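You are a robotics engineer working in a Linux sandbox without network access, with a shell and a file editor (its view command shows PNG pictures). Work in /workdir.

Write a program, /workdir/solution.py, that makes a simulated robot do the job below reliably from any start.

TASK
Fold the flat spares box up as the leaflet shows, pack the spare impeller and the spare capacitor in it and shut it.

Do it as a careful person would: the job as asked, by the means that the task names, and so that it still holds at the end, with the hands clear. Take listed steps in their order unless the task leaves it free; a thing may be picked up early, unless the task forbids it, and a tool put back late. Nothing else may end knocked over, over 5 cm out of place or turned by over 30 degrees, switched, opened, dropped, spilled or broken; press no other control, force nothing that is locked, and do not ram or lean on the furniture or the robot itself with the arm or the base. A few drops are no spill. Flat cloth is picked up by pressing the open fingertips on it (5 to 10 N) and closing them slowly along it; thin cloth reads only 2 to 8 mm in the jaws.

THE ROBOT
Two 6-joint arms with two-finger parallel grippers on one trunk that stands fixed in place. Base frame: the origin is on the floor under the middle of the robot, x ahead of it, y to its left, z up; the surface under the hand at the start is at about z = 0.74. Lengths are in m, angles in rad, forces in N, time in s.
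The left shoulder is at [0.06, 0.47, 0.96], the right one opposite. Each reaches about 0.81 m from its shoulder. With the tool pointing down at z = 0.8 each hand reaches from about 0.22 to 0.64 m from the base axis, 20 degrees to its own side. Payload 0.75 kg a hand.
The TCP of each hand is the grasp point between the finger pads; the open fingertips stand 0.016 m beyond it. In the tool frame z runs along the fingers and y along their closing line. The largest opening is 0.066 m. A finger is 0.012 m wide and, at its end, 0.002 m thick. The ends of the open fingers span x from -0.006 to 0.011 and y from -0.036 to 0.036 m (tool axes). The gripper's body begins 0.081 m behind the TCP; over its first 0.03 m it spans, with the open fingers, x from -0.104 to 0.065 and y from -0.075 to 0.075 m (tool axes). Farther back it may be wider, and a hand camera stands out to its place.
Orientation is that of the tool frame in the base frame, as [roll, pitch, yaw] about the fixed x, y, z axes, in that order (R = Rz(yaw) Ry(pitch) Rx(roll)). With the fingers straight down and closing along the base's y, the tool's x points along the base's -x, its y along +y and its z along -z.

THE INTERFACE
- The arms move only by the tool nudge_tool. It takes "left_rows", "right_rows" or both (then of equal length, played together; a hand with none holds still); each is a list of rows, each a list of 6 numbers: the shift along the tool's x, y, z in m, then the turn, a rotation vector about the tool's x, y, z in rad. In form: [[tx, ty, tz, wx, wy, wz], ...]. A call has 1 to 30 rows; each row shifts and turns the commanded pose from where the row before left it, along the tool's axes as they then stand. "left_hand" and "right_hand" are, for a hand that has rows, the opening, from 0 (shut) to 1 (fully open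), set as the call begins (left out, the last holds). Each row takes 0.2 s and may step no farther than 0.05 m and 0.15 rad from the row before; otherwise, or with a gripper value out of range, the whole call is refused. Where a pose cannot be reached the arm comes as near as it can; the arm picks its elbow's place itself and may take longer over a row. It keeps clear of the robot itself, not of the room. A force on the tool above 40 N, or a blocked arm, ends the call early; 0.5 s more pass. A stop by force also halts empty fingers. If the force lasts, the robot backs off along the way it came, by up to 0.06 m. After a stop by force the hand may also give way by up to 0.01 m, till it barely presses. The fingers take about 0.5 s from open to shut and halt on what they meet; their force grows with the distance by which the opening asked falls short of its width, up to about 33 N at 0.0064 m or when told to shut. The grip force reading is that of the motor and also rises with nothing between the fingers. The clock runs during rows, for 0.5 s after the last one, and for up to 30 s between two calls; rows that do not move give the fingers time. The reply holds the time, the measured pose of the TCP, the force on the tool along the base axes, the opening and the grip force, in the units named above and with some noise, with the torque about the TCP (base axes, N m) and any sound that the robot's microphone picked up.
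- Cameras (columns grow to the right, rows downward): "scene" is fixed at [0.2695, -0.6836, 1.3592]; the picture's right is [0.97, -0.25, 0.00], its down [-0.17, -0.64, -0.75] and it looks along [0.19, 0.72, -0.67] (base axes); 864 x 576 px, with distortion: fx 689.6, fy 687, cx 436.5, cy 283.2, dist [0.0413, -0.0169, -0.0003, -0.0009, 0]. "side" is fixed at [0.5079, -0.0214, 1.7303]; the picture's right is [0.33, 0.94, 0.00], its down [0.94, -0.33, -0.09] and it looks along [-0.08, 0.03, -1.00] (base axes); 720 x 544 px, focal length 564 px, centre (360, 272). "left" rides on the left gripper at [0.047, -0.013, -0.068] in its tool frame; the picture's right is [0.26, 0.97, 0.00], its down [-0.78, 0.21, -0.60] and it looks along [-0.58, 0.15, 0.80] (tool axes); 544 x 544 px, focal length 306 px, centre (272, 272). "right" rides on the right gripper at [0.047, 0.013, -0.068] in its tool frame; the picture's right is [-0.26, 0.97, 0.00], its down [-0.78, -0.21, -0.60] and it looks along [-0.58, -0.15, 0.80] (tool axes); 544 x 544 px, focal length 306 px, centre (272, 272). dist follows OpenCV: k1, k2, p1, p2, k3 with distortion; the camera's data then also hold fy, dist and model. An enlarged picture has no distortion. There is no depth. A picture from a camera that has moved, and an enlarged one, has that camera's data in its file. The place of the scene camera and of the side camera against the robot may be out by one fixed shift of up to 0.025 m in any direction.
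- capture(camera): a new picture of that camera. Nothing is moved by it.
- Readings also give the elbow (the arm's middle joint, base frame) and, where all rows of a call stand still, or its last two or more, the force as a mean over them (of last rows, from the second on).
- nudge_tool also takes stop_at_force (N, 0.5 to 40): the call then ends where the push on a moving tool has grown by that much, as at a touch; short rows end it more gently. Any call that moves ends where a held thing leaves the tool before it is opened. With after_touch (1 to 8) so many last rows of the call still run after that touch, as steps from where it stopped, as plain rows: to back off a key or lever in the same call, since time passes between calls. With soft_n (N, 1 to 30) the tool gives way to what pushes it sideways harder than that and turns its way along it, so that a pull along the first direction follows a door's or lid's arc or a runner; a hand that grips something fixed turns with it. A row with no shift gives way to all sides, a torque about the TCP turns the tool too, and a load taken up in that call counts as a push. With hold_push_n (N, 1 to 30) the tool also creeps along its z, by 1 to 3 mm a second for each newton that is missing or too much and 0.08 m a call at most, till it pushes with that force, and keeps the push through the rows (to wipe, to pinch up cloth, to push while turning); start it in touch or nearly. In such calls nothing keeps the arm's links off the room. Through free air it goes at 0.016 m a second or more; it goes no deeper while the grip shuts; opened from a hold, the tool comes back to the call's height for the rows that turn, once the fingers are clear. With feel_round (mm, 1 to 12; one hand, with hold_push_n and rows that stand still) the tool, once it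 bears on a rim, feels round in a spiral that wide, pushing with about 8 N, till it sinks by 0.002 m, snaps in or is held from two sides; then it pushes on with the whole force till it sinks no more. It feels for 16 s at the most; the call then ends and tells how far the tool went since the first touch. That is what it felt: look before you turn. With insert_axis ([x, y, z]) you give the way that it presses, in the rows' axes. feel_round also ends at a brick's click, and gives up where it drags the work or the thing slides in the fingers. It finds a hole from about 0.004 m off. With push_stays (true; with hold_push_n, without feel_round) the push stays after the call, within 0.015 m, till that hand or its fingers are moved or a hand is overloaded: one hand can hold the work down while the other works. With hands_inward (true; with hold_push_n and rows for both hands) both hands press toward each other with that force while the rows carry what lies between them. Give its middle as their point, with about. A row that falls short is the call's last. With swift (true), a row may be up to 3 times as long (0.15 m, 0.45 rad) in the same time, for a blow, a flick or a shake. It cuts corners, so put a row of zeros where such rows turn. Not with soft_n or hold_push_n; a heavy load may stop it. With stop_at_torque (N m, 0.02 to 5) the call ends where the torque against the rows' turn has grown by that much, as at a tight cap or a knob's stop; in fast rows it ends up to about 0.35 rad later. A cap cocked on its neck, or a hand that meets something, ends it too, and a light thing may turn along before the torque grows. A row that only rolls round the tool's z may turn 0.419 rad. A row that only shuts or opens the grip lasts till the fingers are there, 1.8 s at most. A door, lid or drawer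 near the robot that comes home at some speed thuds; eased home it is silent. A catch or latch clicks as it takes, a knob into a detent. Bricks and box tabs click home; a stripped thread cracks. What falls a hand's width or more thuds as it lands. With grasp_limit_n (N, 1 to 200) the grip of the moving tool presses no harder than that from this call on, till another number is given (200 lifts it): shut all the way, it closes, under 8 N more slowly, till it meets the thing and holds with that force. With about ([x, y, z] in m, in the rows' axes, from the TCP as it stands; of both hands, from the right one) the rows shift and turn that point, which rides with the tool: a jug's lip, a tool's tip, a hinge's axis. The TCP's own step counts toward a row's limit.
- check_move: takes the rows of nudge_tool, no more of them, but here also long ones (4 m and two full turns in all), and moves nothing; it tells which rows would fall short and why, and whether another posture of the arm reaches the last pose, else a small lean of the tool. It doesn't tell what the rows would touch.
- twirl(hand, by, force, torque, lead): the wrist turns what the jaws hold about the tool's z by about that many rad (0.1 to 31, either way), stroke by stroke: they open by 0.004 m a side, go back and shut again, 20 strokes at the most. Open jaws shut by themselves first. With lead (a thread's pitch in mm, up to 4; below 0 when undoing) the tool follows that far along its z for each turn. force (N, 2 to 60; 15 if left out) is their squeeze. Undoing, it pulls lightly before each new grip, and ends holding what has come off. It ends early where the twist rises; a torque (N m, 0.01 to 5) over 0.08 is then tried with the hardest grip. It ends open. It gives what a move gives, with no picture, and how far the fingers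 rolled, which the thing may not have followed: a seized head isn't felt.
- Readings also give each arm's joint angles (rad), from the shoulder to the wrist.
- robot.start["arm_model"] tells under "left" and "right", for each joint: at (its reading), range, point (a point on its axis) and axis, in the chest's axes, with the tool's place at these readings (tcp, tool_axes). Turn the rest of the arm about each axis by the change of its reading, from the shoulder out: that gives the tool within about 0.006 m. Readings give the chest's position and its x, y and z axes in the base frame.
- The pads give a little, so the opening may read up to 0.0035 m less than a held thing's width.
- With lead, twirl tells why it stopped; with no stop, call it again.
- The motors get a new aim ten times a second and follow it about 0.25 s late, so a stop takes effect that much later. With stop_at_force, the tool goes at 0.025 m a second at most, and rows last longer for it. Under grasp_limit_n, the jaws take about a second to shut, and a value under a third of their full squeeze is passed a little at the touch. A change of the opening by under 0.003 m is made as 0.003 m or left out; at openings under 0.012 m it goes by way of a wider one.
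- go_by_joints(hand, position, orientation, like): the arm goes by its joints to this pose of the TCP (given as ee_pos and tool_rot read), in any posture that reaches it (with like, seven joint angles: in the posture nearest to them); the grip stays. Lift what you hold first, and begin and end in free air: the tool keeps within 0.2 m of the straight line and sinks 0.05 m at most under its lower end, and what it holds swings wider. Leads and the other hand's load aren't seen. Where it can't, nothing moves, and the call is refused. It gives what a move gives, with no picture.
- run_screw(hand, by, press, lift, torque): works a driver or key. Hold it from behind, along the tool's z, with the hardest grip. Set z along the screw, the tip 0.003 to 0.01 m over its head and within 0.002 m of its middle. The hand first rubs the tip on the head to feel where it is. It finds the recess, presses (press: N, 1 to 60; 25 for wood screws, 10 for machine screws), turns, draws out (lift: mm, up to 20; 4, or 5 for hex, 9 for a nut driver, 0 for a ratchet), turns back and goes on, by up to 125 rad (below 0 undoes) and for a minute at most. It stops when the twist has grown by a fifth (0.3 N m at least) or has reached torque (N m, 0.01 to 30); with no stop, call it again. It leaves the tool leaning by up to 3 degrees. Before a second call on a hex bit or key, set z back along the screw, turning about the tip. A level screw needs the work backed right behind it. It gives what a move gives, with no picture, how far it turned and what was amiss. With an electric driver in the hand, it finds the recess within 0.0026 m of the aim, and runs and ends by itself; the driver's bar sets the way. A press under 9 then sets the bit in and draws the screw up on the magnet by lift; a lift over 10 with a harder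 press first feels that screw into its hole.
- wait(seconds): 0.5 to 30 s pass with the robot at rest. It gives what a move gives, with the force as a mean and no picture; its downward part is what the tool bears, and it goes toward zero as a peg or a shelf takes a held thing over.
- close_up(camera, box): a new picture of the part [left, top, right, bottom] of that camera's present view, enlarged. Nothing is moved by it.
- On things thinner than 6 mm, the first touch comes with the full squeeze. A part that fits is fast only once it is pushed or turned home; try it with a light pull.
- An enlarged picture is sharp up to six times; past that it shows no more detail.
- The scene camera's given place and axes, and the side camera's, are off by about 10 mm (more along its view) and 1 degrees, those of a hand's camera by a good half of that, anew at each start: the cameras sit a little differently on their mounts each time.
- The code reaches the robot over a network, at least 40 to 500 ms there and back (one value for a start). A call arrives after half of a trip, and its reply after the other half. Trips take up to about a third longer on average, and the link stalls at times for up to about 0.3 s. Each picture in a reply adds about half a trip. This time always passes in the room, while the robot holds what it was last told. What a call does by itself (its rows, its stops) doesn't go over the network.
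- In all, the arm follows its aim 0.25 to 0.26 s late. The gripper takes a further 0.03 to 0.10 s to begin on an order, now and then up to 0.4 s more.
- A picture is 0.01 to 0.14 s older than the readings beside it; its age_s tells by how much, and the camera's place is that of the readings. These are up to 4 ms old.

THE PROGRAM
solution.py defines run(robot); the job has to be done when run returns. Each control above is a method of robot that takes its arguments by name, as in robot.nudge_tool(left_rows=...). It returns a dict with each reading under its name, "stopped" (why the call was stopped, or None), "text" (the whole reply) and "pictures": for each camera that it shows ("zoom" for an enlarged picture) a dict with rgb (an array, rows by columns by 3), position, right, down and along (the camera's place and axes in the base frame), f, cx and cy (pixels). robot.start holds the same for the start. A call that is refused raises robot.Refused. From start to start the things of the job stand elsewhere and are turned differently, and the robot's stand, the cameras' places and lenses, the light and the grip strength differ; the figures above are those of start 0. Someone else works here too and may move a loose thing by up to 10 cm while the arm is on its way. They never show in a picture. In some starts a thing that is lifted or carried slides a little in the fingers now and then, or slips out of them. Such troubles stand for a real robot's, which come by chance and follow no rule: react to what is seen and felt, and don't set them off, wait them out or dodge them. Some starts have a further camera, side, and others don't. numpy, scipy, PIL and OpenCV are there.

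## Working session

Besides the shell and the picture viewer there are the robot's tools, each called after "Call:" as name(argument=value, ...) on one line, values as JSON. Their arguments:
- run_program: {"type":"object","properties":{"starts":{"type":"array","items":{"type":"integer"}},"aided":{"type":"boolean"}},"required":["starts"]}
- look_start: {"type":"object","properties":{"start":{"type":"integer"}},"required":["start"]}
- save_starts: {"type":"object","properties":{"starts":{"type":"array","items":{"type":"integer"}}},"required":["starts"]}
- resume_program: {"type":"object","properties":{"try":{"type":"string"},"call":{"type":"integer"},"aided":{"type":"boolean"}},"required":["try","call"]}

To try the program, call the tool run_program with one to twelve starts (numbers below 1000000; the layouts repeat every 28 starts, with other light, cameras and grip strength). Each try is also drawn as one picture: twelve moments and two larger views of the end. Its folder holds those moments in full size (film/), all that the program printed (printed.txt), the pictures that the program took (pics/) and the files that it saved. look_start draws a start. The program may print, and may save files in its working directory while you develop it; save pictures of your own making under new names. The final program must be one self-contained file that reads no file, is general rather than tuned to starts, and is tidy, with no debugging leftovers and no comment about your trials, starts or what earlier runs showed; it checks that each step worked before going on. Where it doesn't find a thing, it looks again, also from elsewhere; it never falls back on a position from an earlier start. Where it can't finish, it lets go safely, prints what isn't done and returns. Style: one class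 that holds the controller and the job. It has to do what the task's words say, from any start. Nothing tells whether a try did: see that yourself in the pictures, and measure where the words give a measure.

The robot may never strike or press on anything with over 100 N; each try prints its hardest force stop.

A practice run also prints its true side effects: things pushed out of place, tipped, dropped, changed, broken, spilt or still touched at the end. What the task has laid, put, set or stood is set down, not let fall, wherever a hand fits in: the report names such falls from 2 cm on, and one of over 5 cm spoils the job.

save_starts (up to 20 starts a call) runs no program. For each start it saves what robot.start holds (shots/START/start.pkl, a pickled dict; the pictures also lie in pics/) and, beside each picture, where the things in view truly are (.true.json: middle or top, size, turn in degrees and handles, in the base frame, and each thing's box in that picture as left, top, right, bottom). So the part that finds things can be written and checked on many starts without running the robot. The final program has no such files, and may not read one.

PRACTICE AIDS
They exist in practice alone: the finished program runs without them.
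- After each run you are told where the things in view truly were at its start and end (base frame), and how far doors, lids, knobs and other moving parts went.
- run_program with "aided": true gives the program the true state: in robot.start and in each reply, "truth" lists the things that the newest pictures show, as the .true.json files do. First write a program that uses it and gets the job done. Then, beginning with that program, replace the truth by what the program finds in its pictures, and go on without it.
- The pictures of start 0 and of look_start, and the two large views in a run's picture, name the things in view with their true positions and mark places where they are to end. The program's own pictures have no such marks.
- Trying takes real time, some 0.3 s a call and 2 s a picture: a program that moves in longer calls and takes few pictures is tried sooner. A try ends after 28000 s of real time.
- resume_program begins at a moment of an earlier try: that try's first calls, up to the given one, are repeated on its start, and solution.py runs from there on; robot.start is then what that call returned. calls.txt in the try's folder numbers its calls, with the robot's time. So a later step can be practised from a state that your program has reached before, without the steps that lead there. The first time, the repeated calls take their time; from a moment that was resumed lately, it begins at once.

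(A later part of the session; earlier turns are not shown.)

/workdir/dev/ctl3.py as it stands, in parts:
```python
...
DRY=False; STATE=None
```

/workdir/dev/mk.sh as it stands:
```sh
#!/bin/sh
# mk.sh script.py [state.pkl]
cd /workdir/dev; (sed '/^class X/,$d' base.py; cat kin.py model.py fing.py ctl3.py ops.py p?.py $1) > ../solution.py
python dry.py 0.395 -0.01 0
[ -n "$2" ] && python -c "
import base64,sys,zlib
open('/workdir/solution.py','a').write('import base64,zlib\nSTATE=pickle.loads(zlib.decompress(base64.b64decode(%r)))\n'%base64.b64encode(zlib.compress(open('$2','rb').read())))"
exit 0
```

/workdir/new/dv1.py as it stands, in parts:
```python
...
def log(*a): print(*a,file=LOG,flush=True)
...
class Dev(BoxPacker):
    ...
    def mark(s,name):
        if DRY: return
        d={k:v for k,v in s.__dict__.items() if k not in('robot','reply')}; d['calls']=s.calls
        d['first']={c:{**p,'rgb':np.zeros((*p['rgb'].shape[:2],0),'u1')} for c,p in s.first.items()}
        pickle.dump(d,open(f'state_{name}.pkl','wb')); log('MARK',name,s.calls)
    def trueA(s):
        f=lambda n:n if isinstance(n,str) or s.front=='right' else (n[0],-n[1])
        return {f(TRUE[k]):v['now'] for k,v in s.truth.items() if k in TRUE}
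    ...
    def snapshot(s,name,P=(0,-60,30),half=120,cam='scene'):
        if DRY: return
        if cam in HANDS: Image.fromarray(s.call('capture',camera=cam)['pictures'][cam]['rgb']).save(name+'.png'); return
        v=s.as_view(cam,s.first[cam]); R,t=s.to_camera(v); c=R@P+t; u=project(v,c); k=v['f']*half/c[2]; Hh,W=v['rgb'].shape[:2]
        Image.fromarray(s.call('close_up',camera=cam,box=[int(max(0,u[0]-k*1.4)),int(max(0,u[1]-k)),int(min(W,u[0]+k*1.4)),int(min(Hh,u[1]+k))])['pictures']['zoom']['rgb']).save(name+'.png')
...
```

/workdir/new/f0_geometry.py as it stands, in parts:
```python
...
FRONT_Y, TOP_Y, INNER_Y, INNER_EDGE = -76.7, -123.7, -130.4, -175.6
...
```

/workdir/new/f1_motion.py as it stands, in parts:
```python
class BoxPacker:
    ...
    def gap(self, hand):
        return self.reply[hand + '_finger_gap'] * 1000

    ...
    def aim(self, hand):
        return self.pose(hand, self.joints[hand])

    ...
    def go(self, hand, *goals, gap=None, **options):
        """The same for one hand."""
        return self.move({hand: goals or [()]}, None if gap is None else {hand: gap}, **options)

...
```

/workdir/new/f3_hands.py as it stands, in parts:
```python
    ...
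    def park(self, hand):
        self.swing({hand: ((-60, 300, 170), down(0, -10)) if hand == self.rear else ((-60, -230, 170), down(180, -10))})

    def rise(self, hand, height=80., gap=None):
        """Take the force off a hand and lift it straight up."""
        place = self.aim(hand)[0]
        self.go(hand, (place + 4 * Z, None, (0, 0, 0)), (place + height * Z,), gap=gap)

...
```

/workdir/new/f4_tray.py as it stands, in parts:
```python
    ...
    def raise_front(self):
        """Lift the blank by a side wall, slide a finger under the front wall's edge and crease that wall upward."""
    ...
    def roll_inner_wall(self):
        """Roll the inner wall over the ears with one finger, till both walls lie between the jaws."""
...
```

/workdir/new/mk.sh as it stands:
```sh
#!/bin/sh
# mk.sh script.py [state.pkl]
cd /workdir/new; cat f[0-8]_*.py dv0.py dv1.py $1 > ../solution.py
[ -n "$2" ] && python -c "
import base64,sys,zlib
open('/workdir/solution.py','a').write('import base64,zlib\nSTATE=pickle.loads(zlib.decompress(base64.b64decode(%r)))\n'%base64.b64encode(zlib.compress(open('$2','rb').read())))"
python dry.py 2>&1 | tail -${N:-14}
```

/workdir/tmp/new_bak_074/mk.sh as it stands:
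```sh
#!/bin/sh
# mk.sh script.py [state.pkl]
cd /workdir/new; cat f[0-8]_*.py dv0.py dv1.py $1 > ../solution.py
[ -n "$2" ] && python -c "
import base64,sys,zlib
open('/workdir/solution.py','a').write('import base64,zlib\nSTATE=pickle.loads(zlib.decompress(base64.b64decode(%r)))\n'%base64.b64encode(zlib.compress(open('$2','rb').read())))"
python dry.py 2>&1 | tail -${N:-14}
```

```bash
cd /workdir; for d in runs/077_start{10,13,15,2,3,6,8}; do echo == $d; sed -n '/roll_inner_:20/,/DONE fold_front_wall/p' $d/log.txt | grep -v "see approach\|front=5[0-9](8\|^rise" | awk '/seat_tabs:6/{n++; if(n>2){last=$0; next}} {if(last){print last; last=""}; print}' | cut -c1-135; done
```

```text
== runs/077_start10
roll_inner_:20 r 3,-53,19 e3,2,6 F8,15,-1 g34.7/2 | inner=51 ear+=90 @385,-9,741 2 0 rel 1,3
roll_inner_:22 r 4,-70,19 e4,-3,7 F-12,-18,10 g19.0/33 | inner=66 top=93 front=89 ear-=90
seat_tabs:6 r 5,-68,20 e5,1,7 F10,8,0 g14.9/33 | inner=89 top=78 @386,-4,742 2 0 rel 2,8
seat_tabs:6 r 5,-69,20 e5,1,7 F8,9,-1 g8.2/32 | inner=110 top=71 @386,-3,742 2 0 rel 2,9
seat_tabs:10 r 4,-73,27 e4,0,7 F-3,-4,-3 g8.2/33 |  @390,-3,748 2 0 rel 1,5
carry:3 r -3,-67,21 e2,-1,1 F-9,-11,2 g8.2/33 |  @384,4,743 1 1 rel -5,12
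seat_tabs:13 r 3,-75,20 e0,0,-1 F-9,-9,5 g8.2/32 |  @384,4,742 1 0 rel -1,4
   TEXT ['heard: click, click']
seat_tabs:14 r 4,-74,18 e2,1,3 F-5,-3,20 g8.5/21 | inner=100 top=80 @386,5,741 1 0 rel 1,5
seat_tabs:15 r 4,-74,18 e2,1,3 F-3,-3,20 g8.3/33 | 
seat_tabs:16 r 5,-75,77 e3,-1,1 F1,1,-6 g24.3/0 |  @386,5,742 1 0 rel 1,5
  see seat_tabs:18 250 ok 269/274 35/36 211/254 247/285 moved 2,0 err 1,-5 0.3  |  @386,5,742 1 0 rel -1,5
  see seat_tabs:18 250 ok 323/328 3/52 158/259 199/245 moved 2,0 err 1,-5 0.3 front=27(90) top=65(80) inner=65(99) | 
press_tabs_:4 r 1,-74,59 e1,-1,0 F3,3,4 g65.9/0 | 
press_tabs_:5 r 1,-74,50 e1,-1,0 F4,5,12 g65.9/0 |  @386,5,741 1 0 rel 0,5
press_tabs_:6 r 1,-74,50 e1,-1,0 F3,3,15 g65.9/0 | inner=96 top=83
press_tabs_:7 r 1,-75,49 e1,-1,-1 F3,1,25 g65.9/0 | inner=90 top=90 @386,5,742 1 0 rel 0,5
DONE fold_front_wall 392 cpu 3
== runs/077_start13
roll_inner_:20 r 2,-53,20 e2,2,6 F7,15,-1 g35.0/3 | inner=58 ear+=90 @382,-13,741 1 0 rel 1,4
roll_inner_:22 r 2,-68,21 e2,-1,9 F-13,-15,12 g18.4/33 | ear-=90 top=95 inner=65 front=89 @382,-16,741 1 0 rel 1,1
seat_tabs:6 r 3,-67,22 e3,2,9 F8,8,1 g16.3/33 | top=86 inner=78 @383,-13,741 1 0 rel 2,4
seat_tabs:6 r 3,-67,22 e3,2,9 F4,6,0 g15.6/33 | top=84 inner=81 @383,-13,742 1 0 rel 2,4
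seat_tabs:6 r 4,-72,22 e4,1,9 F5,9,1 g8.2/33 | top=71 @384,-15,742 1 0 rel 3,2
seat_tabs:10 r 2,-74,27 e2,-1,6 F-2,-2,-3 g8.2/32 |  @386,-16,747 1 1 rel 1,0
carry:3 r 2,-60,23 e3,-2,1 F-8,-10,1 g8.2/33 |  @386,-1,743 0 1 rel 1,15
seat_tabs:13 r 5,-77,23 e2,-2,0 F0,1,2 g8.2/33 |  @388,-3,743 1 1 rel 3,-3
seat_tabs:14 r 5,-76,21 e2,-1,4 F-10,-11,20 g8.5/21 | top=76 inner=104 front=90 @389,-3,741 1 0 rel 4,-3
seat_tabs:15 r 5,-76,21 e3,-1,4 F-1,-1,23 g8.2/33 | 
seat_tabs:16 r 7,-77,78 e4,-2,0 F0,1,-6 g24.1/0 | inner=102
  see seat_tabs:18 290 ok 248/270 36/39 198/291 207/244 moved 5,-3 err 1,0 0.2 ear-=99(90) |  @389,-3,741 1 0 rel -1,0
  see seat_tabs:18 290 FAIL 184/274 4/39 226/325 198/288 moved 0,0 err -4,3 1.0 ear-=99(90) front=52(90) top=54(77) inner=63(102) |  @3
press_tabs_:4 r -1,-78,58 e-1,-4,-1 F1,1,2 g66.0/0 | 
   TEXT ['heard: click, click']
press_tabs_:5 r -1,-77,50 e-1,-4,0 F-6,-7,7 g66.0/0 | top=81 inner=98 @389,-3,742 1 0 rel 0,0
press_tabs_:6 r -1,-76,49 e-1,-3,-1 F-8,-7,17 g66.0/0 | top=83 inner=96 @389,-3,741 1 0 rel 0,0
press_tabs_:7 r 0,-76,49 e0,-3,-1 F4,5,28 g66.0/0 | top=88 inner=91
DONE fold_front_wall 522 cpu 4
== runs/077_start15
roll_inner_:20 l 1,-54,17 e1,2,3 F7,13,-1 g35.2/2 | inner=52 @379,17,741 179 0 rel 0,-2
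roll_inner_:22 l 2,-71,17 e2,-3,4 F-10,-17,11 g21.3/24 | ear-=91 inner=61 ear+=90 @380,18,741 179 0 rel 1,-3
seat_tabs:6 l 3,-67,17 e3,0,5 F1,-1,9 g19.7/24 | top=92 inner=69 @381,13,741 179 0 rel 2,2
seat_tabs:6 l 3,-67,17 e3,1,5 F0,-2,6 g19.7/24 | 
seat_tabs:6 l 3,-70,17 e3,1,5 F9,8,-3 g9.2/24 | top=70 inner=109 @381,10,741 179 0 rel 2,5
seat_tabs:10 l 1,-73,22 e1,1,4 F-3,-3,-4 g8.3/24 |  @381,9,746 179 0 rel 0,2
carry:3 l 3,-63,17 e0,-1,0 F-8,-11,3 g8.3/23 | top=71 @385,0,742 -180 0 rel 4,11
seat_tabs:13 l 1,-74,17 e0,0,0 F6,9,9 g8.3/24 |  @385,0,742 -180 0 rel 0,0
   TEXT ['heard: click, click']
seat_tabs:14 l 1,-74,15 e0,0,4 F-5,-6,21 g8.7/15 | top=80 inner=100 @386,-1,742 -180 0 rel 1,1
seat_tabs:15 l 1,-74,15 e0,0,4 F-4,-6,22 g8.3/24 | 
seat_tabs:16 l 1,-75,72 e0,0,0 F-1,-1,-5 g24.5/0 |  @385,0,741 -180 0 rel 0,0
  see seat_tabs:18 280 ok 36/36 253/274 205/240 219/233 moved 1,0 err 1,0 -0.2 ear-=98(90) |  @385,0,741 -180 0 rel -1,0
  see seat_tabs:18 280 ok 5/48 302/323 193/237 203/228 moved 1,-1 err 1,-1 -0.1 ear-=98(90) front=30(90) top=52(80) inner=75(99) |  @38
press_tabs_:4 l -1,-75,57 e-1,-2,-2 F1,1,3 g66.0/0 | 
press_tabs_:5 l -1,-74,51 e-1,-1,1 F0,0,12 g65.6/0 | front=90
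press_tabs_:6 l -1,-74,50 e-1,0,0 F-1,-3,19 g65.6/0 | top=89 inner=90
press_tabs_:7 l -1,-74,50 e-1,0,0 F4,5,30 g65.6/0 | 
DONE fold_front_wall 565 cpu 3
== runs/077_start2
roll_inner_:20 r 2,-54,15 e2,1,1 F8,15,-3 g34.7/2 | inner=56 ear+=91 @388,-19,741 1 0 rel -3,-2
roll_inner_:22 r 2,-71,16 e2,-3,4 F-10,-15,10 g20.5/32 | inner=66 top=94 front=89 ear-=90 @388,-20,741 1 0 rel -3,-3
seat_tabs:6 r 3,-69,18 e3,1,6 F8,9,-3 g8.1/32 | inner=109 top=71 @389,-12,742 1 0 rel -2,5
seat_tabs:10 r 4,-73,25 e4,0,7 F-4,-5,-3 g8.1/32 |  @392,-12,749 1 0 rel -2,0
carry:3 r -8,-61,18 e2,0,0 F-8,-10,4 g8.1/32 |  @382,0,742 0 1 rel -12,12
seat_tabs:13 r 2,-73,17 e0,0,-1 F-9,-9,9 g8.1/32 |  @382,0,741 0 0 rel -3,0
seat_tabs:14 r 4,-72,16 e1,2,4 F-7,-7,22 g8.4/20 | inner=102 top=78 @383,1,741 0 0 rel -2,1
seat_tabs:15 r 4,-72,16 e2,2,4 F-12,-14,24 g8.4/32 |  @383,2,741 0 0 rel -2,2
seat_tabs:16 r 3,-75,72 e1,-2,-1 F-2,-1,-5 g24.2/0 | inner=100 @383,1,742 0 0 rel -2,1
  see seat_tabs:18 262 ok 264/269 35/35 252/282 208/248 moved 2,2 err 4,1 -0.4  |  @383,1,742 0 0 rel -4,-1
  see seat_tabs:18 262 ok 326/331 5/34 219/268 189/265 moved 3,2 err 5,1 -0.3 front=27(90) top=77(79) inner=52(100) |  @383,1,742 0 0 r
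press_tabs_:4 r -2,-75,59 e-2,-1,0 F2,3,3 g66.0/0 | 
   TEXT ['heard: click, click']
press_tabs_:5 r -2,-74,51 e-2,-1,1 F-6,-6,11 g66.0/0 | inner=98 top=81 @383,1,741 0 0 rel -4,-1
press_tabs_:6 r -2,-74,51 e-2,-1,1 F-4,-6,18 g66.0/0 | inner=91 top=88
press_tabs_:7 r -2,-73,50 e-2,0,0 F-3,-3,30 g66.0/0 | front=90
DONE fold_front_wall 443 cpu 3
== runs/077_start3
roll_inner_:20 r 1,-54,18 e1,2,4 F9,13,-3 g35.0/2 | inner=54 ear-=92 @385,-17,741 1 0 rel -4,1
roll_inner_:22 r 1,-70,19 e1,-3,6 F-11,-16,11 g19.6/29 | inner=66 top=94 front=89 ear-=90 ear+=90 @385,-18,741 1 0 rel -4,0
seat_tabs:6 r 3,-68,19 e3,1,6 F8,7,2 g15.2/29 | inner=89 top=79 @386,-12,741 1 0 rel -3,6
seat_tabs:6 r 3,-69,20 e3,2,7 F8,8,-3 g9.2/29 | inner=108 top=70 @386,-11,742 1 0 rel -3,7
seat_tabs:10 r 1,-73,26 e1,0,6 F-2,-3,-5 g8.4/29 |  @387,-10,748 1 1 rel -5,3
carry:3 r -7,-62,20 e1,-2,0 F-7,-9,3 g8.4/29 | top=72 @380,1,743 0 1 rel -12,14
seat_tabs:13 r -1,-78,19 e-2,-3,-1 F8,9,-1 g8.4/29 |  @378,-2,742 1 0 rel -7,-2
   TEXT ['heard: click, click']
seat_tabs:14 r -1,-77,17 e-2,-2,3 F-5,-6,22 g8.6/16 | inner=100 top=80 @378,-2,741 1 0 rel -7,-2
   TEXT ["right hand out of reach, approached as far as the arm can: row 1 (row 1: the arm can't take that pose from this posture; shor
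seat_tabs:15 r -1,-77,17 e0,0,0 F-1,0,9 g8.4/29 | 
seat_tabs:16 r 1,-74,76 e1,1,1 F0,1,-5 g24.4/0 | 
  see seat_tabs:18 255 ok 280/282 37/37 246/262 221/258 moved -2,-3 err 5,-1 1.0 ear-=94(90) ear+=94(90) |  @378,-2,741 1 0 rel -5,1
  see seat_tabs:18 255 ok 281/286 5/53 158/221 199/263 moved -2,-3 err 5,-1 0.9 ear-=94(90) ear+=94(90) front=34(90) top=79(80) inner=6
press_tabs_:4 r -2,-73,57 e-2,0,-2 F1,1,3 g66.0/0 | 
press_tabs_:5 r -2,-73,51 e-2,0,1 F0,2,12 g66.0/0 | 
press_tabs_:6 r -2,-73,50 e-2,0,0 F0,0,18 g66.0/0 | inner=91 top=89
press_tabs_:7 r -2,-73,50 e-2,1,0 F3,3,29 g66.0/0 |  @378,-2,742 1 0 rel -5,1
DONE fold_front_wall 470 cpu 3
== runs/077_start6
roll_inner_:20 l 3,-54,17 e3,1,3 F11,13,-3 g34.8/2 | inner=56 @388,18,741 179 0 rel 2,-5
roll_inner_:22 l 3,-70,18 e3,-2,6 F-12,-16,10 g19.2/33 | ear-=90 top=90 inner=71 ear+=90 @388,19,741 179 0 rel 2,-6
seat_tabs:6 l 3,-71,18 e3,3,6 F8,10,-2 g8.1/33 | top=70 inner=110 @387,14,742 179 0 rel 1,-1
seat_tabs:10 l 2,-73,24 e2,0,6 F-7,-8,0 g8.1/33 |  @390,14,747 179 0 rel 2,-3
carry:3 l -2,-65,19 e4,-2,1 F-8,-9,4 g8.1/33 |  @389,5,742 -179 0 rel 1,6
seat_tabs:13 l 4,-75,18 e0,1,-1 F-10,-7,8 g8.1/33 |  @388,5,742 -179 0 rel 3,-5
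seat_tabs:14 l 5,-74,17 e1,1,5 F-10,-9,23 g8.4/20 | top=74 inner=106 @389,5,741 -179 0 rel 4,-5
seat_tabs:15 l 5,-74,17 e1,1,5 F4,5,1 g8.7/16 | top=77 inner=104 @389,4,741 -179 0 rel 4,-4
seat_tabs:16 l 7,-76,74 e3,0,0 F0,1,-6 g23.7/0 | 
  see seat_tabs:18 299 ok 34/34 317/317 176/254 221/258 moved 2,0 err -2,-4 1.0  |  @389,4,741 -179 0 rel 2,-4
  see seat_tabs:18 299 ok 49/51 318/319 187/261 229/262 moved 3,0 err -1,-4 1.1 front=90(90) top=50(76) inner=66(103) |  @389,4,741 -17
press_tabs_:4 l 1,-74,58 e1,-1,-1 F1,2,3 g66.0/0 | 
   TEXT ['heard: click, click']
press_tabs_:5 l 0,-74,51 e0,0,1 F-2,-2,12 g66.0/0 | top=81 inner=98
press_tabs_:6 l 0,-73,50 e0,0,0 F2,3,18 g66.0/0 | top=88 inner=91
press_tabs_:7 l 0,-73,50 e0,0,0 F-2,-3,26 g66.0/0 | top=89 inner=90
DONE fold_front_wall 523 cpu 3
== runs/077_start8
roll_inner_:20 r 2,-53,20 e2,2,6 F8,14,-1 g34.7/2 | ear+=91 inner=52 ear-=92 @394,-15,741 2 0 rel 3,0
roll_inner_:22 r 3,-70,20 e3,-2,8 F-12,-16,10 g19.1/33 | inner=63 top=96 front=89 ear-=90
seat_tabs:6 r 4,-67,21 e4,2,8 F9,9,1 g16.6/33 | inner=78 top=86 @396,-11,741 2 0 rel 6,4
seat_tabs:6 r 4,-67,22 e4,3,10 F8,8,-1 g14.3/33 | inner=90 top=78 @396,-10,742 2 0 rel 6,5
seat_tabs:6 r 4,-70,22 e4,2,9 F8,10,-3 g8.4/27 | inner=110 top=70 @395,-10,742 2 0 rel 5,5
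seat_tabs:10 r 1,-73,28 e1,0,7 F-4,-3,-5 g8.3/33 |  @396,-10,748 2 1 rel 2,1
carry:3 r -9,-63,25 e2,0,3 F-7,-10,2 g8.3/33 |  @388,1,745 1 1 rel -6,12
seat_tabs:13 r 2,-74,26 e0,0,2 F2,2,-2 g8.3/33 | inner=108 @388,1,746 0 1 rel 3,1
seat_tabs:14 r 3,-73,20 e1,1,2 F2,2,19 g8.5/21 | inner=106 top=74 @389,2,741 0 0 rel 4,2
seat_tabs:15 r -1,-79,6 e-2,-5,-12 F3,5,9 g8.5/17 | inner=103 top=78 @389,-4,741 0 0 rel 4,-4
seat_tabs:16 r 3,-74,83 e1,0,3 F-2,-1,-5 g24.4/0 |  @389,-4,742 0 0 rel 4,-4
  see seat_tabs:18 251 ok 273/282 36/52 224/262 248/285 moved 1,-5 err -3,-1 -0.1 ear-=95(90) |  @389,-4,742 0 0 rel 3,1
  see seat_tabs:18 251 ok 320/329 4/71 142/255 203/262 moved 1,-5 err -3,-1 -0.1 ear-=95(90) front=28(90) top=58(78) inner=70(101) | 
press_tabs_:4 r 1,-75,60 e1,-1,1 F2,3,4 g66.0/0 | 
   TEXT ['heard: click, click']
press_tabs_:5 r 0,-75,51 e0,-2,1 F0,-1,9 g65.8/0 | inner=98 top=81 @389,-4,741 0 0 rel 3,1
press_tabs_:6 r 0,-74,50 e0,-1,0 F1,-1,15 g65.8/0 | inner=96 top=83 front=90
press_tabs_:7 r 0,-75,49 e0,-1,-1 F2,3,25 g66.0/0 | inner=90 top=89 @389,-4,742 0 0 rel 3,1
DONE fold_front_wall 534 cpu 3
```

```bash
cd /workdir/new; cat > x11.py <<'EOF'
def A3(s):
    T=s.trueA(); return f"   >> front {T['front']:.1f} top {T['top']:.1f} inner {T['inner']:.1f} ears {T['front ear',1]:.1f} {T['front ear',-1]:.1f} gap {s.gap(s.front):.1f}/{s.reply[s.front+'_finger_force']:.1f}"
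def run(robot):
    s=Dev(robot,STATE); h=s.front
    s.raise_front(); s.roll_inner_wall(); s.rise(s.rear); s.park(s.rear); s.mark('rolled')
    for _ in range(15):
        s.go(h, ((0, FRONT_Y - 1 + s.gap(h) / 2, 12.5), None, 2 * Z), gap=0, stay=5)
        if s.gap(h) < 9.5: break
    s.mark('squeezed')
    if DRY: return
    log(A3(s))
    s.go(h,(None,None,-4*Z),stay=2); log(A3(s))
    for n in (20,12,8,5,3,2,1):
        s.go(h,gap=0,stay=6,grasp_limit_n=n); log(n,A3(s))
    s.snapshot('a',(0,-70,25),60)
EOF
./mk.sh x11.py ../runs/077_start18/state_fold_front_ears.pkl
```

```text
   !! roll_inner_:20 r.rail-cam=9 l.cam-rail=10
   !! roll_inner_:22 r.rail-cam=5 l.cam-rail=7
   !! rise:3 r.rail-cam=3 l.cam-rail=3
time 64
```

Call:
resume_program(try="077_start18", call=216, aided=true)

```text
start 18: the program ran to its end; ended at 492 s after 42 calls; force stops 0; side effects: sp box front is still touched; sp box inner is still touched; picture: runs/078_start18/film.png
truly, at the start (base frame, m): flat spares box middle [0.453, -0.005, 0.741], turned 5.0 degrees; spare impeller middle [0.452, -0.366, 0.752], turned 33.0 degrees; flat spares box inside top [0.452, -0.003, 0.743], turned 5.0 degrees; spare capacitor middle [0.416, 0.372, 0.752], turned 90.0 degrees; flat spares box left front ear middle [0.343, -0.118, 0.741], turned to -0.0 degrees (shut 90.0, open 0.0); flat spares box inner wall middle [0.467, -0.158, 0.741], turned to 0.0 degrees (shut 90.0, open 0.0); flat spares box wall top middle [0.464, -0.132, 0.741], turned to -0.0 degrees (shut 90.0, open 0.0); flat spares box front wall middle [0.462, -0.105, 0.741], turned to -0.0 degrees (shut 90.0, open 0.0); flat spares box left back ear middle [0.324, 0.083, 0.741], turned to 0.0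 degrees (shut 90.0, open 0.0); flat spares box left lid wing middle [0.325, 0.182, 0.741], turned to 0.0 degrees (shut 90.0, open 0.0); flat spares box back wall middle [0.443, 0.095, 0.741], turned to -0.0 degrees (shut 90.0, open 0.0); flat spares box lid middle [0.435, 0.189, 0.741], turned to 0.0 degrees (shut 90.0, open 0.0); flat spares box left side middle [0.333, -0.016, 0.741], turned to 0.0 degrees (shut 90.0, open 0.0); flat spares box lid flap middle [0.426, 0.279, 0.741], turned to 0.0 degrees (shut 90.0, open 0.0); flat spares box right front ear middle [0.582, -0.096, 0.741], turned to -0.0 degrees (shut 90.0, open 0.0); flat spares box right lid wing middle [0.544, 0.202, 0.741], turned to 0.0 degrees (shut 90.0, open 0.0)
truly, at the end (base frame, m): flat spares box middle [0.389, -0.01, 0.742], turned 2.0 degrees; spare impeller middle [0.452, -0.366, 0.752], turned 33.0 degrees; flat spares box inside top [0.389, -0.008, 0.743], turned 2.0 degrees; spare capacitor middle [0.476, 0.394, 0.752], turned 84.0 degrees; flat spares box inner wall middle [0.392, -0.08, 0.767], turned to 107.5 degrees (shut 90.0, open 0.0); flat spares box front wall middle [0.392, -0.086, 0.765], turned to 89.9 degrees (shut 90.0, open 0.0); flat spares box wall top middle [0.392, -0.083, 0.79], turned to 72.6 degrees (shut 90.0, open 0.0); flat spares box right front ear middle [0.459, -0.081, 0.765], turned to 89.6 degrees (shut 90.0, open 0.0); flat spares box left front ear middle [0.325, -0.086, 0.765], turned to 89.6 degrees (shut 90.0, open 0.0); flat spares box right side middle [0.485, -0.006, 0.766], turned to 90.5 degrees (shut 90.0, open 0.0); flat spares box left side middle [0.293, -0.014, 0.766], turned to 91.0 degrees (shut 90.0, open 0.0); flat spares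 box back wall middle [0.385, 0.09, 0.742], turned to -0.6 degrees (shut 90.0, open 0.0); flat spares box lid flap middle [0.378, 0.276, 0.742], turned to 0.1 degrees (shut 90.0, open 0.0); flat spares box right back ear middle [0.498, 0.088, 0.766], turned to -38.6 degrees (shut 90.0, open 0.0); flat spares box left back ear middle [0.277, 0.082, 0.766], turned to -27.8 degrees (shut 90.0, open 0.0); flat spares box left lid wing middle [0.271, 0.184, 0.742], turned to 0.5 degrees (shut 90.0, open 0.0)
truly, parts that move: flat spares box left front ear turns from 90 (shut) to 0 (open) degrees: -0 at the start, -51.9 to 159.8 on the way, 89.6 at the end; flat spares box inner wall turns from 90 (shut) to 0 (open) degrees: 0 at the start, 0 to 109.3 on the way, 107.5 at the end; flat spares box wall top turns from 90 (shut) to 0 (open) degrees: -0 at the start, -0 to 98.6 on the way, 72.6 at the end; flat spares box front wall turns from 90 (shut) to 0 (open) degrees: -0 at the start, -0 to 90.7 on the way, 89.9 at the end; flat spares box left back ear turns from 90 (shut) to 0 (open) degrees: 0 at the start, -51.9 to 0.8 on the way, -27.8 at the end; flat spares box left lid wing turns from 90 (shut) to 0 (open) degrees: 0 at the start, 0 to 0.6 on the way, 0.5 at the end; flat spares box back wall turns from 90 (shut) to 0 (open) degrees: -0 at the start, -2.3 to 1.9 on the way, -0.6 at the end; flat spares box lid turns from 90 (shut) to 0 (open) degrees: 0 at the start, -0.2 to 2.5 on the way, -0 at the end
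```

```bash
cd /workdir; sed -n '/roll_inner_:20/,$p' runs/078_start18/log.txt | cut -c1-150; grep -n "grasp_limit" -r dev/*.py new/x*.py | head
```

```text
roll_inner_:20 r 3,-54,17 e3,1,3 F9,15,-4 g34.8/3 | inner=55 ear+=91 @389,-15,741 2 0 rel -4,-1
roll_inner_:22 r 4,-70,18 e4,-3,6 F-9,-14,10 g19.2/33 | ear-=90 inner=70 top=91 front=89 @390,-16,741 3 0 rel -3,-2
rise:3 l -2,30,83 e2,2,0 F-2,1,-5 g65.8/0 | inner=76 top=87 @390,-13,741 2 0 rel -3,1
MARK rolled 248
run:4 r 5,-69,19 e5,1,7 F8,10,-2 g8.2/34 | inner=109 top=71 @390,-9,742 2 0 rel -2,5
MARK squeezed 249
   >> front 90.0 top 70.8 inner 109.3 ears 89.6 89.6 gap 8.2/33.6
run:9 r 4,-70,19 e4,0,6 F0,0,1 g8.2/33 |  @390,-9,742 3 1 rel -2,5
   >> front 89.9 top 71.1 inner 109.0 ears 89.6 89.6 gap 8.2/33.2
run:11 r 3,-70,19 e3,0,7 F0,-1,-1 g8.4/20 |  @389,-10,742 3 1 rel -3,4
20    >> front 89.9 top 71.4 inner 108.7 ears 89.6 89.6 gap 8.4/20.5
run:11 r 3,-70,19 e3,0,7 F0,0,0 g8.6/13 |  @389,-10,743 2 1 rel -3,4
12    >> front 89.9 top 71.4 inner 108.7 ears 89.6 89.6 gap 8.6/13.4
run:11 r 3,-70,19 e3,0,6 F6,8,1 g8.8/7 |  @389,-10,742 2 0 rel -3,4
8    >> front 89.9 top 71.6 inner 108.5 ears 89.6 89.6 gap 8.8/7.1
run:11 r 3,-70,19 e3,0,6 F5,7,1 g8.8/7 | 
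5    >> front 89.9 top 71.7 inner 108.4 ears 89.6 89.6 gap 8.8/7.2
run:11 r 3,-70,19 e3,0,6 F2,2,0 g9.0/4 | top=72
3    >> front 89.9 top 72.4 inner 107.8 ears 89.6 89.6 gap 9.0/3.8
run:11 r 3,-70,19 e3,0,6 F2,2,0 g9.0/4 | inner=108
2    >> front 89.9 top 72.5 inner 107.7 ears 89.6 89.6 gap 9.0/4.3
run:11 r 3,-70,19 e3,0,6 F1,2,0 g9.2/3 | 
1    >> front 89.9 top 72.6 inner 107.5 ears 89.6 89.6 gap 9.2/3.2
dev/pb.py:53:    x.mv(**{h:[G(-75,20,4),G(-73.4,15,0,[0,0,-3])]},grip={h:0},step=3,hold=5,tag='squeeze',kw={'grasp_limit_n':30}); Z('s4')
dev/pb.py:54:    x.mv(**{h:[G(-73.4,17,0,[0,0,0]),G(-73.4,24,0),G(-73.4,80,0)]},grip={h:40},tag='free',kw={'grasp_limit_n':300}); Z('s5')
new/x11.py:14:        s.go(h,gap=0,stay=6,grasp_limit_n=n); log(n,A3(s))
```

View /workdir/runs/078_start18/a.png

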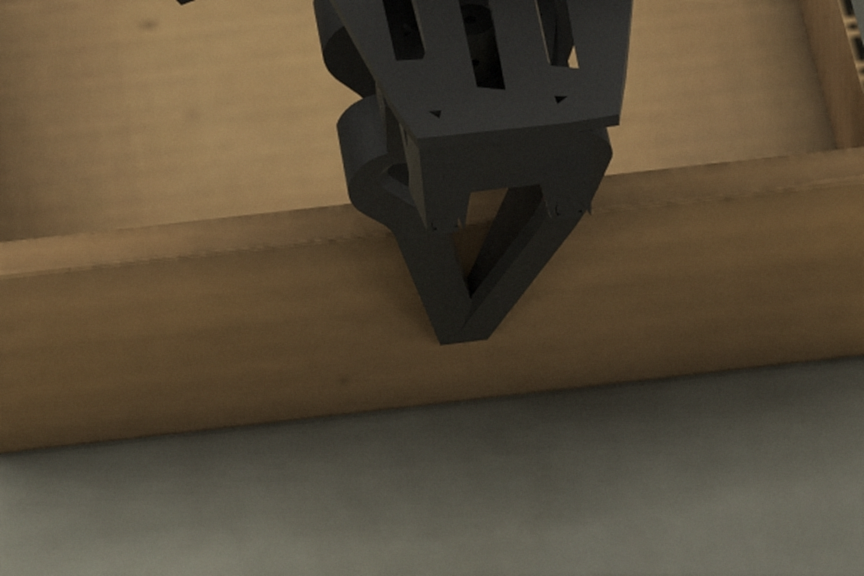

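```bash
cd /workdir/new; cat > x11.py <<'EOF'
def A3(s):
    T=s.trueA(); return f"   >> front {T['front']:.1f} top {T['top']:.1f} inner {T['inner']:.1f} ears {T['front ear',1]:.1f} {T['front ear',-1]:.1f} gap {s.gap(s.front):.1f}/{s.reply[s.front+'_finger_force']:.1f}"
def run(robot):
    s=Dev(robot,STATE); h=s.front
    if DRY: return
    log(A3(s))
    s.go(h,(None,None,-4*Z),stay=2); log(A3(s))
    s.go(h,gap=0,stay=4,grasp_limit_n=3); log(A3(s))
    for k in range(6):
        s.go(h,(s.aim(h)[0]-2*Z,None,-6*Z),step=1,stay=1); log(k,A3(s))
    s.go(h,gap=0,stay=4,grasp_limit_n=200); log(A3(s))
EOF
./mk.sh x11.py ../runs/078_start18/state_squeezed.pkl
```

```text
time 0
```

Call:
resume_program(try="078_start18", call=249, aided=true)

```text
start 18: the program ran to its end; ended at 489 s after 9 calls; force stops 0; side effects: sp box is still touched; sp box front is still touched; sp box inner is still touched; picture: runs/079_start18/film.png
truly, at the start (base frame, m): flat spares box middle [0.453, -0.005, 0.741], turned 5.0 degrees; spare impeller middle [0.452, -0.366, 0.752], turned 33.0 degrees; flat spares box inside top [0.452, -0.003, 0.743], turned 5.0 degrees; spare capacitor middle [0.416, 0.372, 0.752], turned 90.0 degrees; flat spares box left front ear middle [0.343, -0.118, 0.741], turned to -0.0 degrees (shut 90.0, open 0.0); flat spares box inner wall middle [0.467, -0.158, 0.741], turned to 0.0 degrees (shut 90.0, open 0.0); flat spares box wall top middle [0.464, -0.132, 0.741], turned to -0.0 degrees (shut 90.0, open 0.0); flat spares box front wall middle [0.462, -0.105, 0.741], turned to -0.0 degrees (shut 90.0, open 0.0); flat spares box left back ear middle [0.324, 0.083, 0.741], turned to 0.0 degrees (shut 90.0, open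 0.0); flat spares box left lid wing middle [0.325, 0.182, 0.741], turned to 0.0 degrees (shut 90.0, open 0.0); flat spares box back wall middle [0.443, 0.095, 0.741], turned to -0.0 degrees (shut 90.0, open 0.0); flat spares box lid middle [0.435, 0.189, 0.741], turned to 0.0 degrees (shut 90.0, open 0.0); flat spares box left side middle [0.333, -0.016, 0.741], turned to 0.0 degrees (shut 90.0, open 0.0); flat spares box lid flap middle [0.426, 0.279, 0.741], turned to 0.0 degrees (shut 90.0, open 0.0); flat spares box right front ear middle [0.582, -0.096, 0.741], turned to -0.0 degrees (shut 90.0, open 0.0); flat spares box right lid wing middle [0.544, 0.202, 0.741], turned to 0.0 degrees (shut 90.0, open 0.0)
truly, at the end (base frame, m): flat spares box middle [0.389, -0.012, 0.741], turned 2.0 degrees; spare impeller middle [0.452, -0.366, 0.752], turned 33.0 degrees; flat spares box inside top [0.389, -0.01, 0.743], turned 2.0 degrees; spare capacitor middle [0.476, 0.394, 0.752], turned 84.0 degrees; flat spares box front wall middle [0.392, -0.088, 0.765], turned to 89.6 degrees (shut 90.0, open 0.0); flat spares box inner wall middle [0.392, -0.082, 0.766], turned to 98.4 degrees (shut 90.0, open 0.0); flat spares box wall top middle [0.392, -0.085, 0.789], turned to 82.1 degrees (shut 90.0, open 0.0); flat spares box right front ear middle [0.459, -0.082, 0.765], turned to 89.6 degrees (shut 90.0, open 0.0); flat spares box left front ear middle [0.325, -0.087, 0.764], turned to 89.6 degrees (shut 90.0, open 0.0); flat spares box right side middle [0.485, -0.008, 0.765], turned to 90.5 degrees (shut 90.0, open 0.0); flat spares box left side middle [0.293, -0.015, 0.765], turned to 91.0 degrees (shut 90.0, open 0.0); flat spares box back wall middle [0.385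, 0.089, 0.742], turned to -0.0 degrees (shut 90.0, open 0.0); flat spares box lid flap middle [0.378, 0.274, 0.742], turned to 0.1 degrees (shut 90.0, open 0.0); flat spares box right back ear middle [0.498, 0.087, 0.765], turned to -38.6 degrees (shut 90.0, open 0.0); flat spares box left back ear middle [0.277, 0.081, 0.765], turned to -27.8 degrees (shut 90.0, open 0.0); flat spares box left lid wing middle [0.271, 0.182, 0.742], turned to 0.5 degrees (shut 90.0, open 0.0)
truly, parts that move: flat spares box left front ear turns from 90 (shut) to 0 (open) degrees: -0 at the start, -0 to 93.4 on the way, 89.6 at the end; flat spares box inner wall turns from 90 (shut) to 0 (open) degrees: 0 at the start, 0 to 109.3 on the way, 98.4 at the end; flat spares box wall top turns from 90 (shut) to 0 (open) degrees: -0 at the start, -0 to 98.6 on the way, 82.1 at the end; flat spares box front wall turns from 90 (shut) to 0 (open) degrees: -0 at the start, -0 to 90.7 on the way, 89.6 at the end; flat spares box left back ear turns from 90 (shut) to 0 (open) degrees: 0 at the start, -27.9 to 0 on the way, -27.8 at the end; flat spares box left lid wing turns from 90 (shut) to 0 (open) degrees: 0 at the start, 0 to 0.5 on the way, 0.5 at the end; flat spares box back wall turns from 90 (shut) to 0 (open) degrees: -0 at the start, -1 to 1.9 on the way, -0 at the end; flat spares box lid turns from 90 (shut) to 0 (open) degrees: 0 at the start, -0.2 to 1.4 on the way, -0 at the end
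```

```bash
cd /workdir; cut -c1-150 runs/079_start18/log.txt
```

```text
   >> front 90.0 top 70.8 inner 109.3 ears 89.6 89.6 gap 8.2/33.1
run:4 r 4,-69,19 e4,1,6 F2,2,0 g8.2/33 | 
   >> front 89.9 top 71.1 inner 109.1 ears 89.6 89.6 gap 8.2/32.7
run:5 r 4,-70,18 e4,0,6 F7,8,1 g9.2/5 | inner=103 top=78 @389,-10,742 2 0 rel -3,4
   >> front 89.7 top 77.6 inner 102.8 ears 89.6 89.6 gap 9.2/4.8
   TEXT ['heard: click, click']
run:7 r 1,-71,11 e1,-2,0 F-4,-4,8 g9.6/4 | inner=99 top=82 @389,-11,742 2 0 rel -3,3
0    >> front 89.6 top 81.8 inner 98.6 ears 89.6 89.6 gap 9.6/4.5
run:7 r 1,-71,7 e1,-2,-1 F-1,-1,9 g9.2/4 |  @389,-12,742 2 0 rel -4,2
1    >> front 89.6 top 82.1 inner 98.4 ears 89.6 89.6 gap 9.2/4.4
run:7 r 1,-71,4 e1,-2,-2 F1,1,9 g9.2/4 | 
2    >> front 89.6 top 82.1 inner 98.4 ears 89.6 89.6 gap 9.2/4.5
run:7 r 1,-71,3 e1,-2,-1 F0,1,12 g9.2/5 | 
3    >> front 89.6 top 82.1 inner 98.4 ears 89.6 89.6 gap 9.2/4.8
run:7 r 1,-71,3 e1,-2,1 F-2,-2,16 g9.2/4 | 
4    >> front 89.6 top 82.1 inner 98.4 ears 89.6 89.6 gap 9.2/4.3
run:7 r 1,-71,3 e1,-1,3 F-4,-3,16 g9.2/4 | 
5    >> front 89.6 top 82.1 inner 98.4 ears 89.6 89.6 gap 9.2/3.7
run:8 r 1,-71,3 e1,-1,3 F-4,-5,17 g8.2/33 |  @389,-12,741 2 0 rel -4,2
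   >> front 89.6 top 82.1 inner 98.4 ears 89.6 89.6 gap 8.2/32.6
```

```bash
cd /workdir; for d in runs/07[2-7]_start*; do [ -f $d/log.txt ] && echo -n "${d#runs/}: " && grep "^seat_tabs:6" $d/log.txt | head -15 | sed 's/.* g\([0-9.]*\/[0-9]*\).*/\1/' | tr '\n' ' ' && echo; done; grep "^seat_tabs:6" runs/077_start13/log.txt | cut -c1-120
```

```text
072_start0: 8.4/34 
072_start4: 8.3/33 
072_start6: 16.8/34 13.8/33 8.1/33 
072_start9: 8.1/33 
073_start9: 
074_start1: 8.4/28 
074_start12: 8.4/30 
074_start13: 15.6/33 14.6/32 13.9/33 13.3/33 12.2/33 8.8/33 
074_start15: 17.7/24 17.2/24 15.1/24 11.1/24 8.3/24 
074_start17: 16.4/32 8.2/33 
074_start19: 15.0/30 12.2/30 8.2/30 
074_start2: 8.1/32 
074_start7: 8.2/33 
075_start10: 8.2/33 
075_start11: 8.2/33 
075_start14: 8.1/33 
075_start16: 
075_start18: 8.2/33 
075_start3: 17.0/29 12.4/29 8.4/29 
075_start5: 8.1/33 
075_start7: 8.2/33 
075_start8: 8.1/33 
077_start10: 14.9/33 8.2/32 
077_start13: 16.3/33 15.6/33 15.6/33 15.0/33 14.6/33 14.3/33 13.9/33 13.3/33 12.6/33 11.9/33 9.5/32 8.2/33 
077_start15: 19.7/24 19.7/24 19.6/24 19.4/24 19.0/23 18.2/24 16.8/24 15.6/24 13.8/24 9.2/24 
077_start18: 8.2/34 38.2/29 38.2/29 38.2/29 38.2/29 38.2/29 38.2/29 38.2/29 38.2/29 38.2/30 38.2/29 38.2/29 38.2/29 38.2/30 38.2/29 
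077_start2: 8.1/32 
077_start3: 15.2/29 9.2/29 
077_start6: 8.1/33 
077_start8: 16.6/33 14.3/33 13.0/33 11.8/33 8.4/27 
seat_tabs:6 r 3,-67,22 e3,2,9 F8,8,1 g16.3/33 | top=86 inner=78 @383,-13,741 1 0 rel 2,4
seat_tabs:6 r 3,-67,22 e3,2,9 F4,6,0 g15.6/33 | top=84 inner=81 @383,-13,742 1 0 rel 2,4
seat_tabs:6 r 3,-67,22 e3,3,10 F4,4,0 g15.6/33 | inner=83
seat_tabs:6 r 3,-67,22 e3,2,10 F3,4,0 g15.0/33 | top=82 inner=85
seat_tabs:6 r 3,-68,23 e3,3,10 F1,2,-1 g14.6/33 | inner=87
seat_tabs:6 r 3,-68,23 e3,3,10 F4,7,0 g14.3/33 | top=79 inner=89
seat_tabs:6 r 3,-68,23 e3,3,10 F4,5,-1 g13.9/33 | inner=91
seat_tabs:6 r 3,-68,23 e3,3,11 F4,5,0 g13.3/33 | top=76 inner=94 @383,-13,742 1 1 rel 2,4
seat_tabs:6 r 3,-68,23 e3,3,11 F4,7,-1 g12.6/33 | inner=96
seat_tabs:6 r 3,-68,23 e3,3,11 F4,4,1 g11.9/33 | top=73 inner=99
seat_tabs:6 r 4,-69,24 e4,3,11 F5,6,-2 g9.5/32 | top=70 inner=108
seat_tabs:6 r 4,-72,22 e4,1,9 F5,9,1 g8.2/33 | top=71 @384,-15,742 1 0 rel 3,2
```

```bash
cd /workdir/new; grep MARK ../runs/077_start15/log.txt | head -4; cat > x11.py <<'EOF'
def A3(s):
    T=s.trueA(); return f"   >> front {T['front']:.1f} top {T['top']:.1f} inner {T['inner']:.1f} ears {T['front ear',1]:.1f} {T['front ear',-1]:.1f} gap {s.gap(s.front):.1f}/{s.reply[s.front+'_finger_force']:.1f}"
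def run(robot):
    s=Dev(robot,STATE); h=s.front
    s.raise_front(); s.roll_inner_wall(); s.mark('rolled0'); s.rise(s.rear); s.park(s.rear); s.mark('rolled')
    if DRY: return
    log(A3(s))
    for _ in range(6):
        s.go(h, ((0, FRONT_Y - 1 + s.gap(h) / 2, 12.5), None, 2 * Z), gap=0, stay=5); log(A3(s))
        if s.gap(h) < 9.5: break
        s.go(h, gap=s.gap(h)+8, stay=1); log(A3(s))
    s.mark('squeezed')
    s.go(h,(None,None,-4*Z),stay=2); log(A3(s))
    s.go(h,gap=0,stay=4,grasp_limit_n=3); log(A3(s))
    for k in range(3):
        s.go(h,(s.aim(h)[0]-2*Z,None,-6*Z),step=1,stay=1); log(k,A3(s))
    s.go(h,gap=0,stay=4,grasp_limit_n=200); log(A3(s))
EOF
./mk.sh x11.py ../runs/077_start15/state_fold_front_ears.pkl
```

```text
MARK find_blank 48
MARK make_room 99
MARK fold_sides 194
MARK fold_front_ears 229
   !! roll_inner_:22 l.rail-cam=11 r.cam-rail=11
   !! rise:3 r.cam-rail=9 l.rail-cam=9
time 63
```

Call:
resume_program(try="077_start15", call=229, aided=true)

```text
start 15: the program ran to its end; ended at 549 s after 47 calls; force stops 0; side effects: sp box is still touched; sp box front is still touched; sp box inner is still touched; picture: runs/080_start15/film.png
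truly, at the start (base frame, m): flat spares box middle [0.385, -0.11, 0.741], turned 168.0 degrees; spare impeller middle [0.486, -0.492, 0.752], turned 178.0 degrees; flat spares box inside top [0.384, -0.112, 0.743], turned 168.0 degrees; spare capacitor middle [0.587, 0.236, 0.752], turned 134.0 degrees; flat spares box lid middle [0.344, -0.301, 0.741], turned to -0.0 degrees (shut 90.0, open 0.0); flat spares box lid flap middle [0.325, -0.39, 0.741], turned to 0.0 degrees (shut 90.0, open 0.0); flat spares box left lid wing middle [0.451, -0.327, 0.741], turned to 0.0 degrees (shut 90.0, open 0.0); flat spares box back wall middle [0.364, -0.208, 0.741], turned to -0.0 degrees (shut 90.0, open 0.0); flat spares box right lid wing middle [0.236, -0.281, 0.741], turned to 0.0 degrees (shut 90.0, open 0.0); flat spares box right front ear middle [0.288, 0.015, 0.741], turned to -0.0 degrees (shut 90.0, open 0.0); flat spares box left back ear middle [0.481, -0.232, 0.741], turned to 0.0 degrees (shut 90.0, open 0.0); flat spares box wall top middle [0.411, 0.014, 0.741], turned to -0.0 degrees (shut 90.0, open 0.0); flat spares box right back ear middle [0.247, -0.183, 0.741], turned to 0.0 degrees (shut 90.0, open 0.0); flat spares box inner wall middle [0.416, 0.04, 0.741], turned to 0.0 degrees (shut 90.0, open 0.0); flat spares box front wall middle [0.405, -0.012, 0.741], turned to -0.0 degrees (shut 90.0, open 0.0); flat spares box right side middle [0.267, -0.085, 0.741], turned to -0.0 degrees (shut 90.0, open 0.0)
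truly, at the end (base frame, m): flat spares box middle [0.378, 0.012, 0.741], turned 179.0 degrees; spare impeller middle [0.486, -0.492, 0.752], turned 178.0 degrees; flat spares box inside top [0.378, 0.01, 0.743], turned 179.0 degrees; spare capacitor middle [0.51, 0.429, 0.752], turned 134.0 degrees; flat spares box front wall middle [0.379, 0.088, 0.765], turned to 89.6 degrees (shut 90.0, open 0.0); flat spares box inner wall middle [0.379, 0.082, 0.766], turned to 97.8 degrees (shut 90.0, open 0.0); flat spares box wall top middle [0.379, 0.085, 0.789], turned to 82.7 degrees (shut 90.0, open 0.0); flat spares box left front ear middle [0.446, 0.084, 0.765], turned to 89.6 degrees (shut 90.0, open 0.0); flat spares box right front ear middle [0.312, 0.086, 0.764], turned to 89.6 degrees (shut 90.0, open 0.0); flat spares box left side middle [0.474, 0.011, 0.765], turned to 90.6 degrees (shut 90.0, open 0.0); flat spares box right side middle [0.282, 0.012, 0.765], turned to 91.5 degrees (shut 90.0, open 0.0); flat spares box back wall middle [0.377, -0.089, 0.742], turned to 0.0 degrees (shut 90.0, open 0.0); flat spares box lid flap middle [0.375, -0.274, 0.742], turned to 0.1 degrees (shut 90.0, open 0.0); flat spares box left back ear middle [0.489, -0.084, 0.765], turned to -37.0 degrees (shut 90.0, open 0.0); flat spares box right back ear middle [0.268, -0.084, 0.765], turned to -28.9 degrees (shut 90.0, open 0.0); flat spares box right lid wing middle [0.266, -0.186, 0.742], turned to 0.5 degrees (shut 90.0, open 0.0)
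truly, parts that move: flat spares box lid turns from 90 (shut) to 0 (open) degrees: -0 at the start, -0.2 to 1.7 on the way, -0 at the end; flat spares box lid flap turns from 90 (shut) to 0 (open) degrees: 0 at the start, 0 to 0.2 on the way, 0.1 at the end; flat spares box left lid wing turns from 90 (shut) to 0 (open) degrees: 0 at the start, 0 to 0.6 on the way, 0.6 at the end; flat spares box back wall turns from 90 (shut) to 0 (open) degrees: -0 at the start, -1.5 to 1.6 on the way, 0 at the end; flat spares box right lid wing turns from 90 (shut) to 0 (open) degrees: 0 at the start, 0 to 0.6 on the way, 0.5 at the end; flat spares box right front ear turns from 90 (shut) to 0 (open) degrees: -0 at the start, -53.8 to 159.5 on the way, 89.6 at the end; flat spares box left back ear turns from 90 (shut) to 0 (open) degrees: 0 at the start, -68.8 to 1 on the way, -37 at the end; flat spares box wall top turns from 90 (shut) to 0 (open) degrees: -0 at the start, -0 to 98.6 on the way, 82.7 at the end
```

```bash
cd /workdir; sed -n '/roll_inner_:20/,$p' runs/080_start15/log.txt | cut -c1-150
```

```text
roll_inner_:20 l 1,-54,16 e1,2,3 F9,14,-3 g35.4/2 | inner=54
roll_inner_:22 l 2,-70,16 e2,-3,4 F-11,-18,11 g20.7/24 | ear-=90 top=94 inner=65 front=89 ear+=90 @379,16,741 179 0 rel 1,-1
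MARK rolled0 258
rise:3 r 0,31,81 e1,1,-2 F-1,0,-5 g66.0/0 | inner=67 @379,14,741 179 0 rel 1,1
MARK rolled 261
   >> front 88.6 top 86.3 inner 77.3 ears 89.6 89.6 gap 18.5/23.7
run:6 l 2,-68,16 e2,1,4 F8,7,4 g15.8/24 | top=78 inner=89 @379,11,741 179 0 rel 1,4
   >> front 88.7 top 78.5 inner 89.4 ears 89.6 89.6 gap 15.8/24.0
run:8 l 2,-68,16 e2,1,4 F0,1,0 g24.7/3 | inner=79 @379,15,742 179 0 rel 1,0
   >> front 87.7 top 77.6 inner 79.0 ears 89.5 89.5 gap 24.7/2.9
run:6 l 2,-64,17 e2,2,4 F-2,-4,6 g14.3/22 | top=75 inner=96 @380,7,741 179 0 rel 2,8
   >> front 88.9 top 74.9 inner 95.5 ears 89.6 89.6 gap 14.3/22.0
run:8 l 2,-64,17 e2,2,4 F0,0,-1 g21.3/3 | inner=86 @380,9,742 179 0 rel 2,6
   >> front 88.1 top 75.6 inner 85.5 ears 89.5 89.6 gap 21.3/2.9
run:6 l 2,-65,17 e2,2,4 F8,9,-2 g12.8/20 | top=72 inner=101 @379,7,742 180 0 rel 1,8
   >> front 89.2 top 72.0 inner 100.7 ears 89.6 89.6 gap 12.8/20.0
run:8 l 2,-65,17 e2,2,5 F6,6,0 g21.3/2 | inner=89 @379,10,742 180 0 rel 1,5
   >> front 88.1 top 71.7 inner 89.3 ears 89.5 89.6 gap 21.3/2.1
run:6 l 1,-65,17 e1,2,4 F5,6,-1 g9.5/17 | top=70 inner=108 @379,6,742 180 0 rel 1,9
   >> front 89.8 top 69.7 inner 108.5 ears 89.6 89.6 gap 9.5/16.7
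run:8 l 1,-65,17 e1,2,4 F2,3,-3 g17.3/0 | 
   >> front 89.8 top 69.7 inner 108.5 ears 89.6 89.6 gap 17.3/0.2
run:6 l 2,-67,17 e2,2,5 F2,5,0 g8.3/24 |  @380,6,742 179 0 rel 2,9
   >> front 90.0 top 70.7 inner 109.4 ears 89.6 89.6 gap 8.3/24.2
MARK squeezed 270
run:10 l 2,-67,17 e2,2,4 F8,10,2 g8.3/24 |  @379,7,742 179 0 rel 1,8
   >> front 89.9 top 71.0 inner 109.1 ears 89.6 89.6 gap 8.3/24.4
run:11 l 2,-67,17 e2,2,4 F4,7,0 g9.2/4 | top=72
   >> front 89.9 top 72.4 inner 107.8 ears 89.6 89.6 gap 9.2/4.1
   TEXT ['heard: click, click']
run:13 l -1,-71,6 e-1,-2,-5 F0,1,6 g9.4/2 | top=82 inner=98 @378,11,742 179 0 rel 0,4
0    >> front 89.6 top 82.4 inner 98.0 ears 89.6 89.6 gap 9.4/2.3
run:13 l -1,-71,3 e-1,-2,-5 F1,2,10 g9.4/2 |  @378,12,742 179 0 rel 0,3
1    >> front 89.6 top 82.7 inner 97.7 ears 89.6 89.6 gap 9.4/1.7
run:13 l -1,-71,3 e-1,-2,-3 F-1,0,13 g9.4/2 | 
2    >> front 89.6 top 82.7 inner 97.7 ears 89.6 89.6 gap 9.4/1.5
run:14 l -1,-71,3 e-1,-2,-3 F0,1,13 g8.3/24 |  @378,12,741 179 0 rel 0,3
   >> front 89.6 top 82.7 inner 97.8 ears 89.6 89.6 gap 8.3/24.1
```

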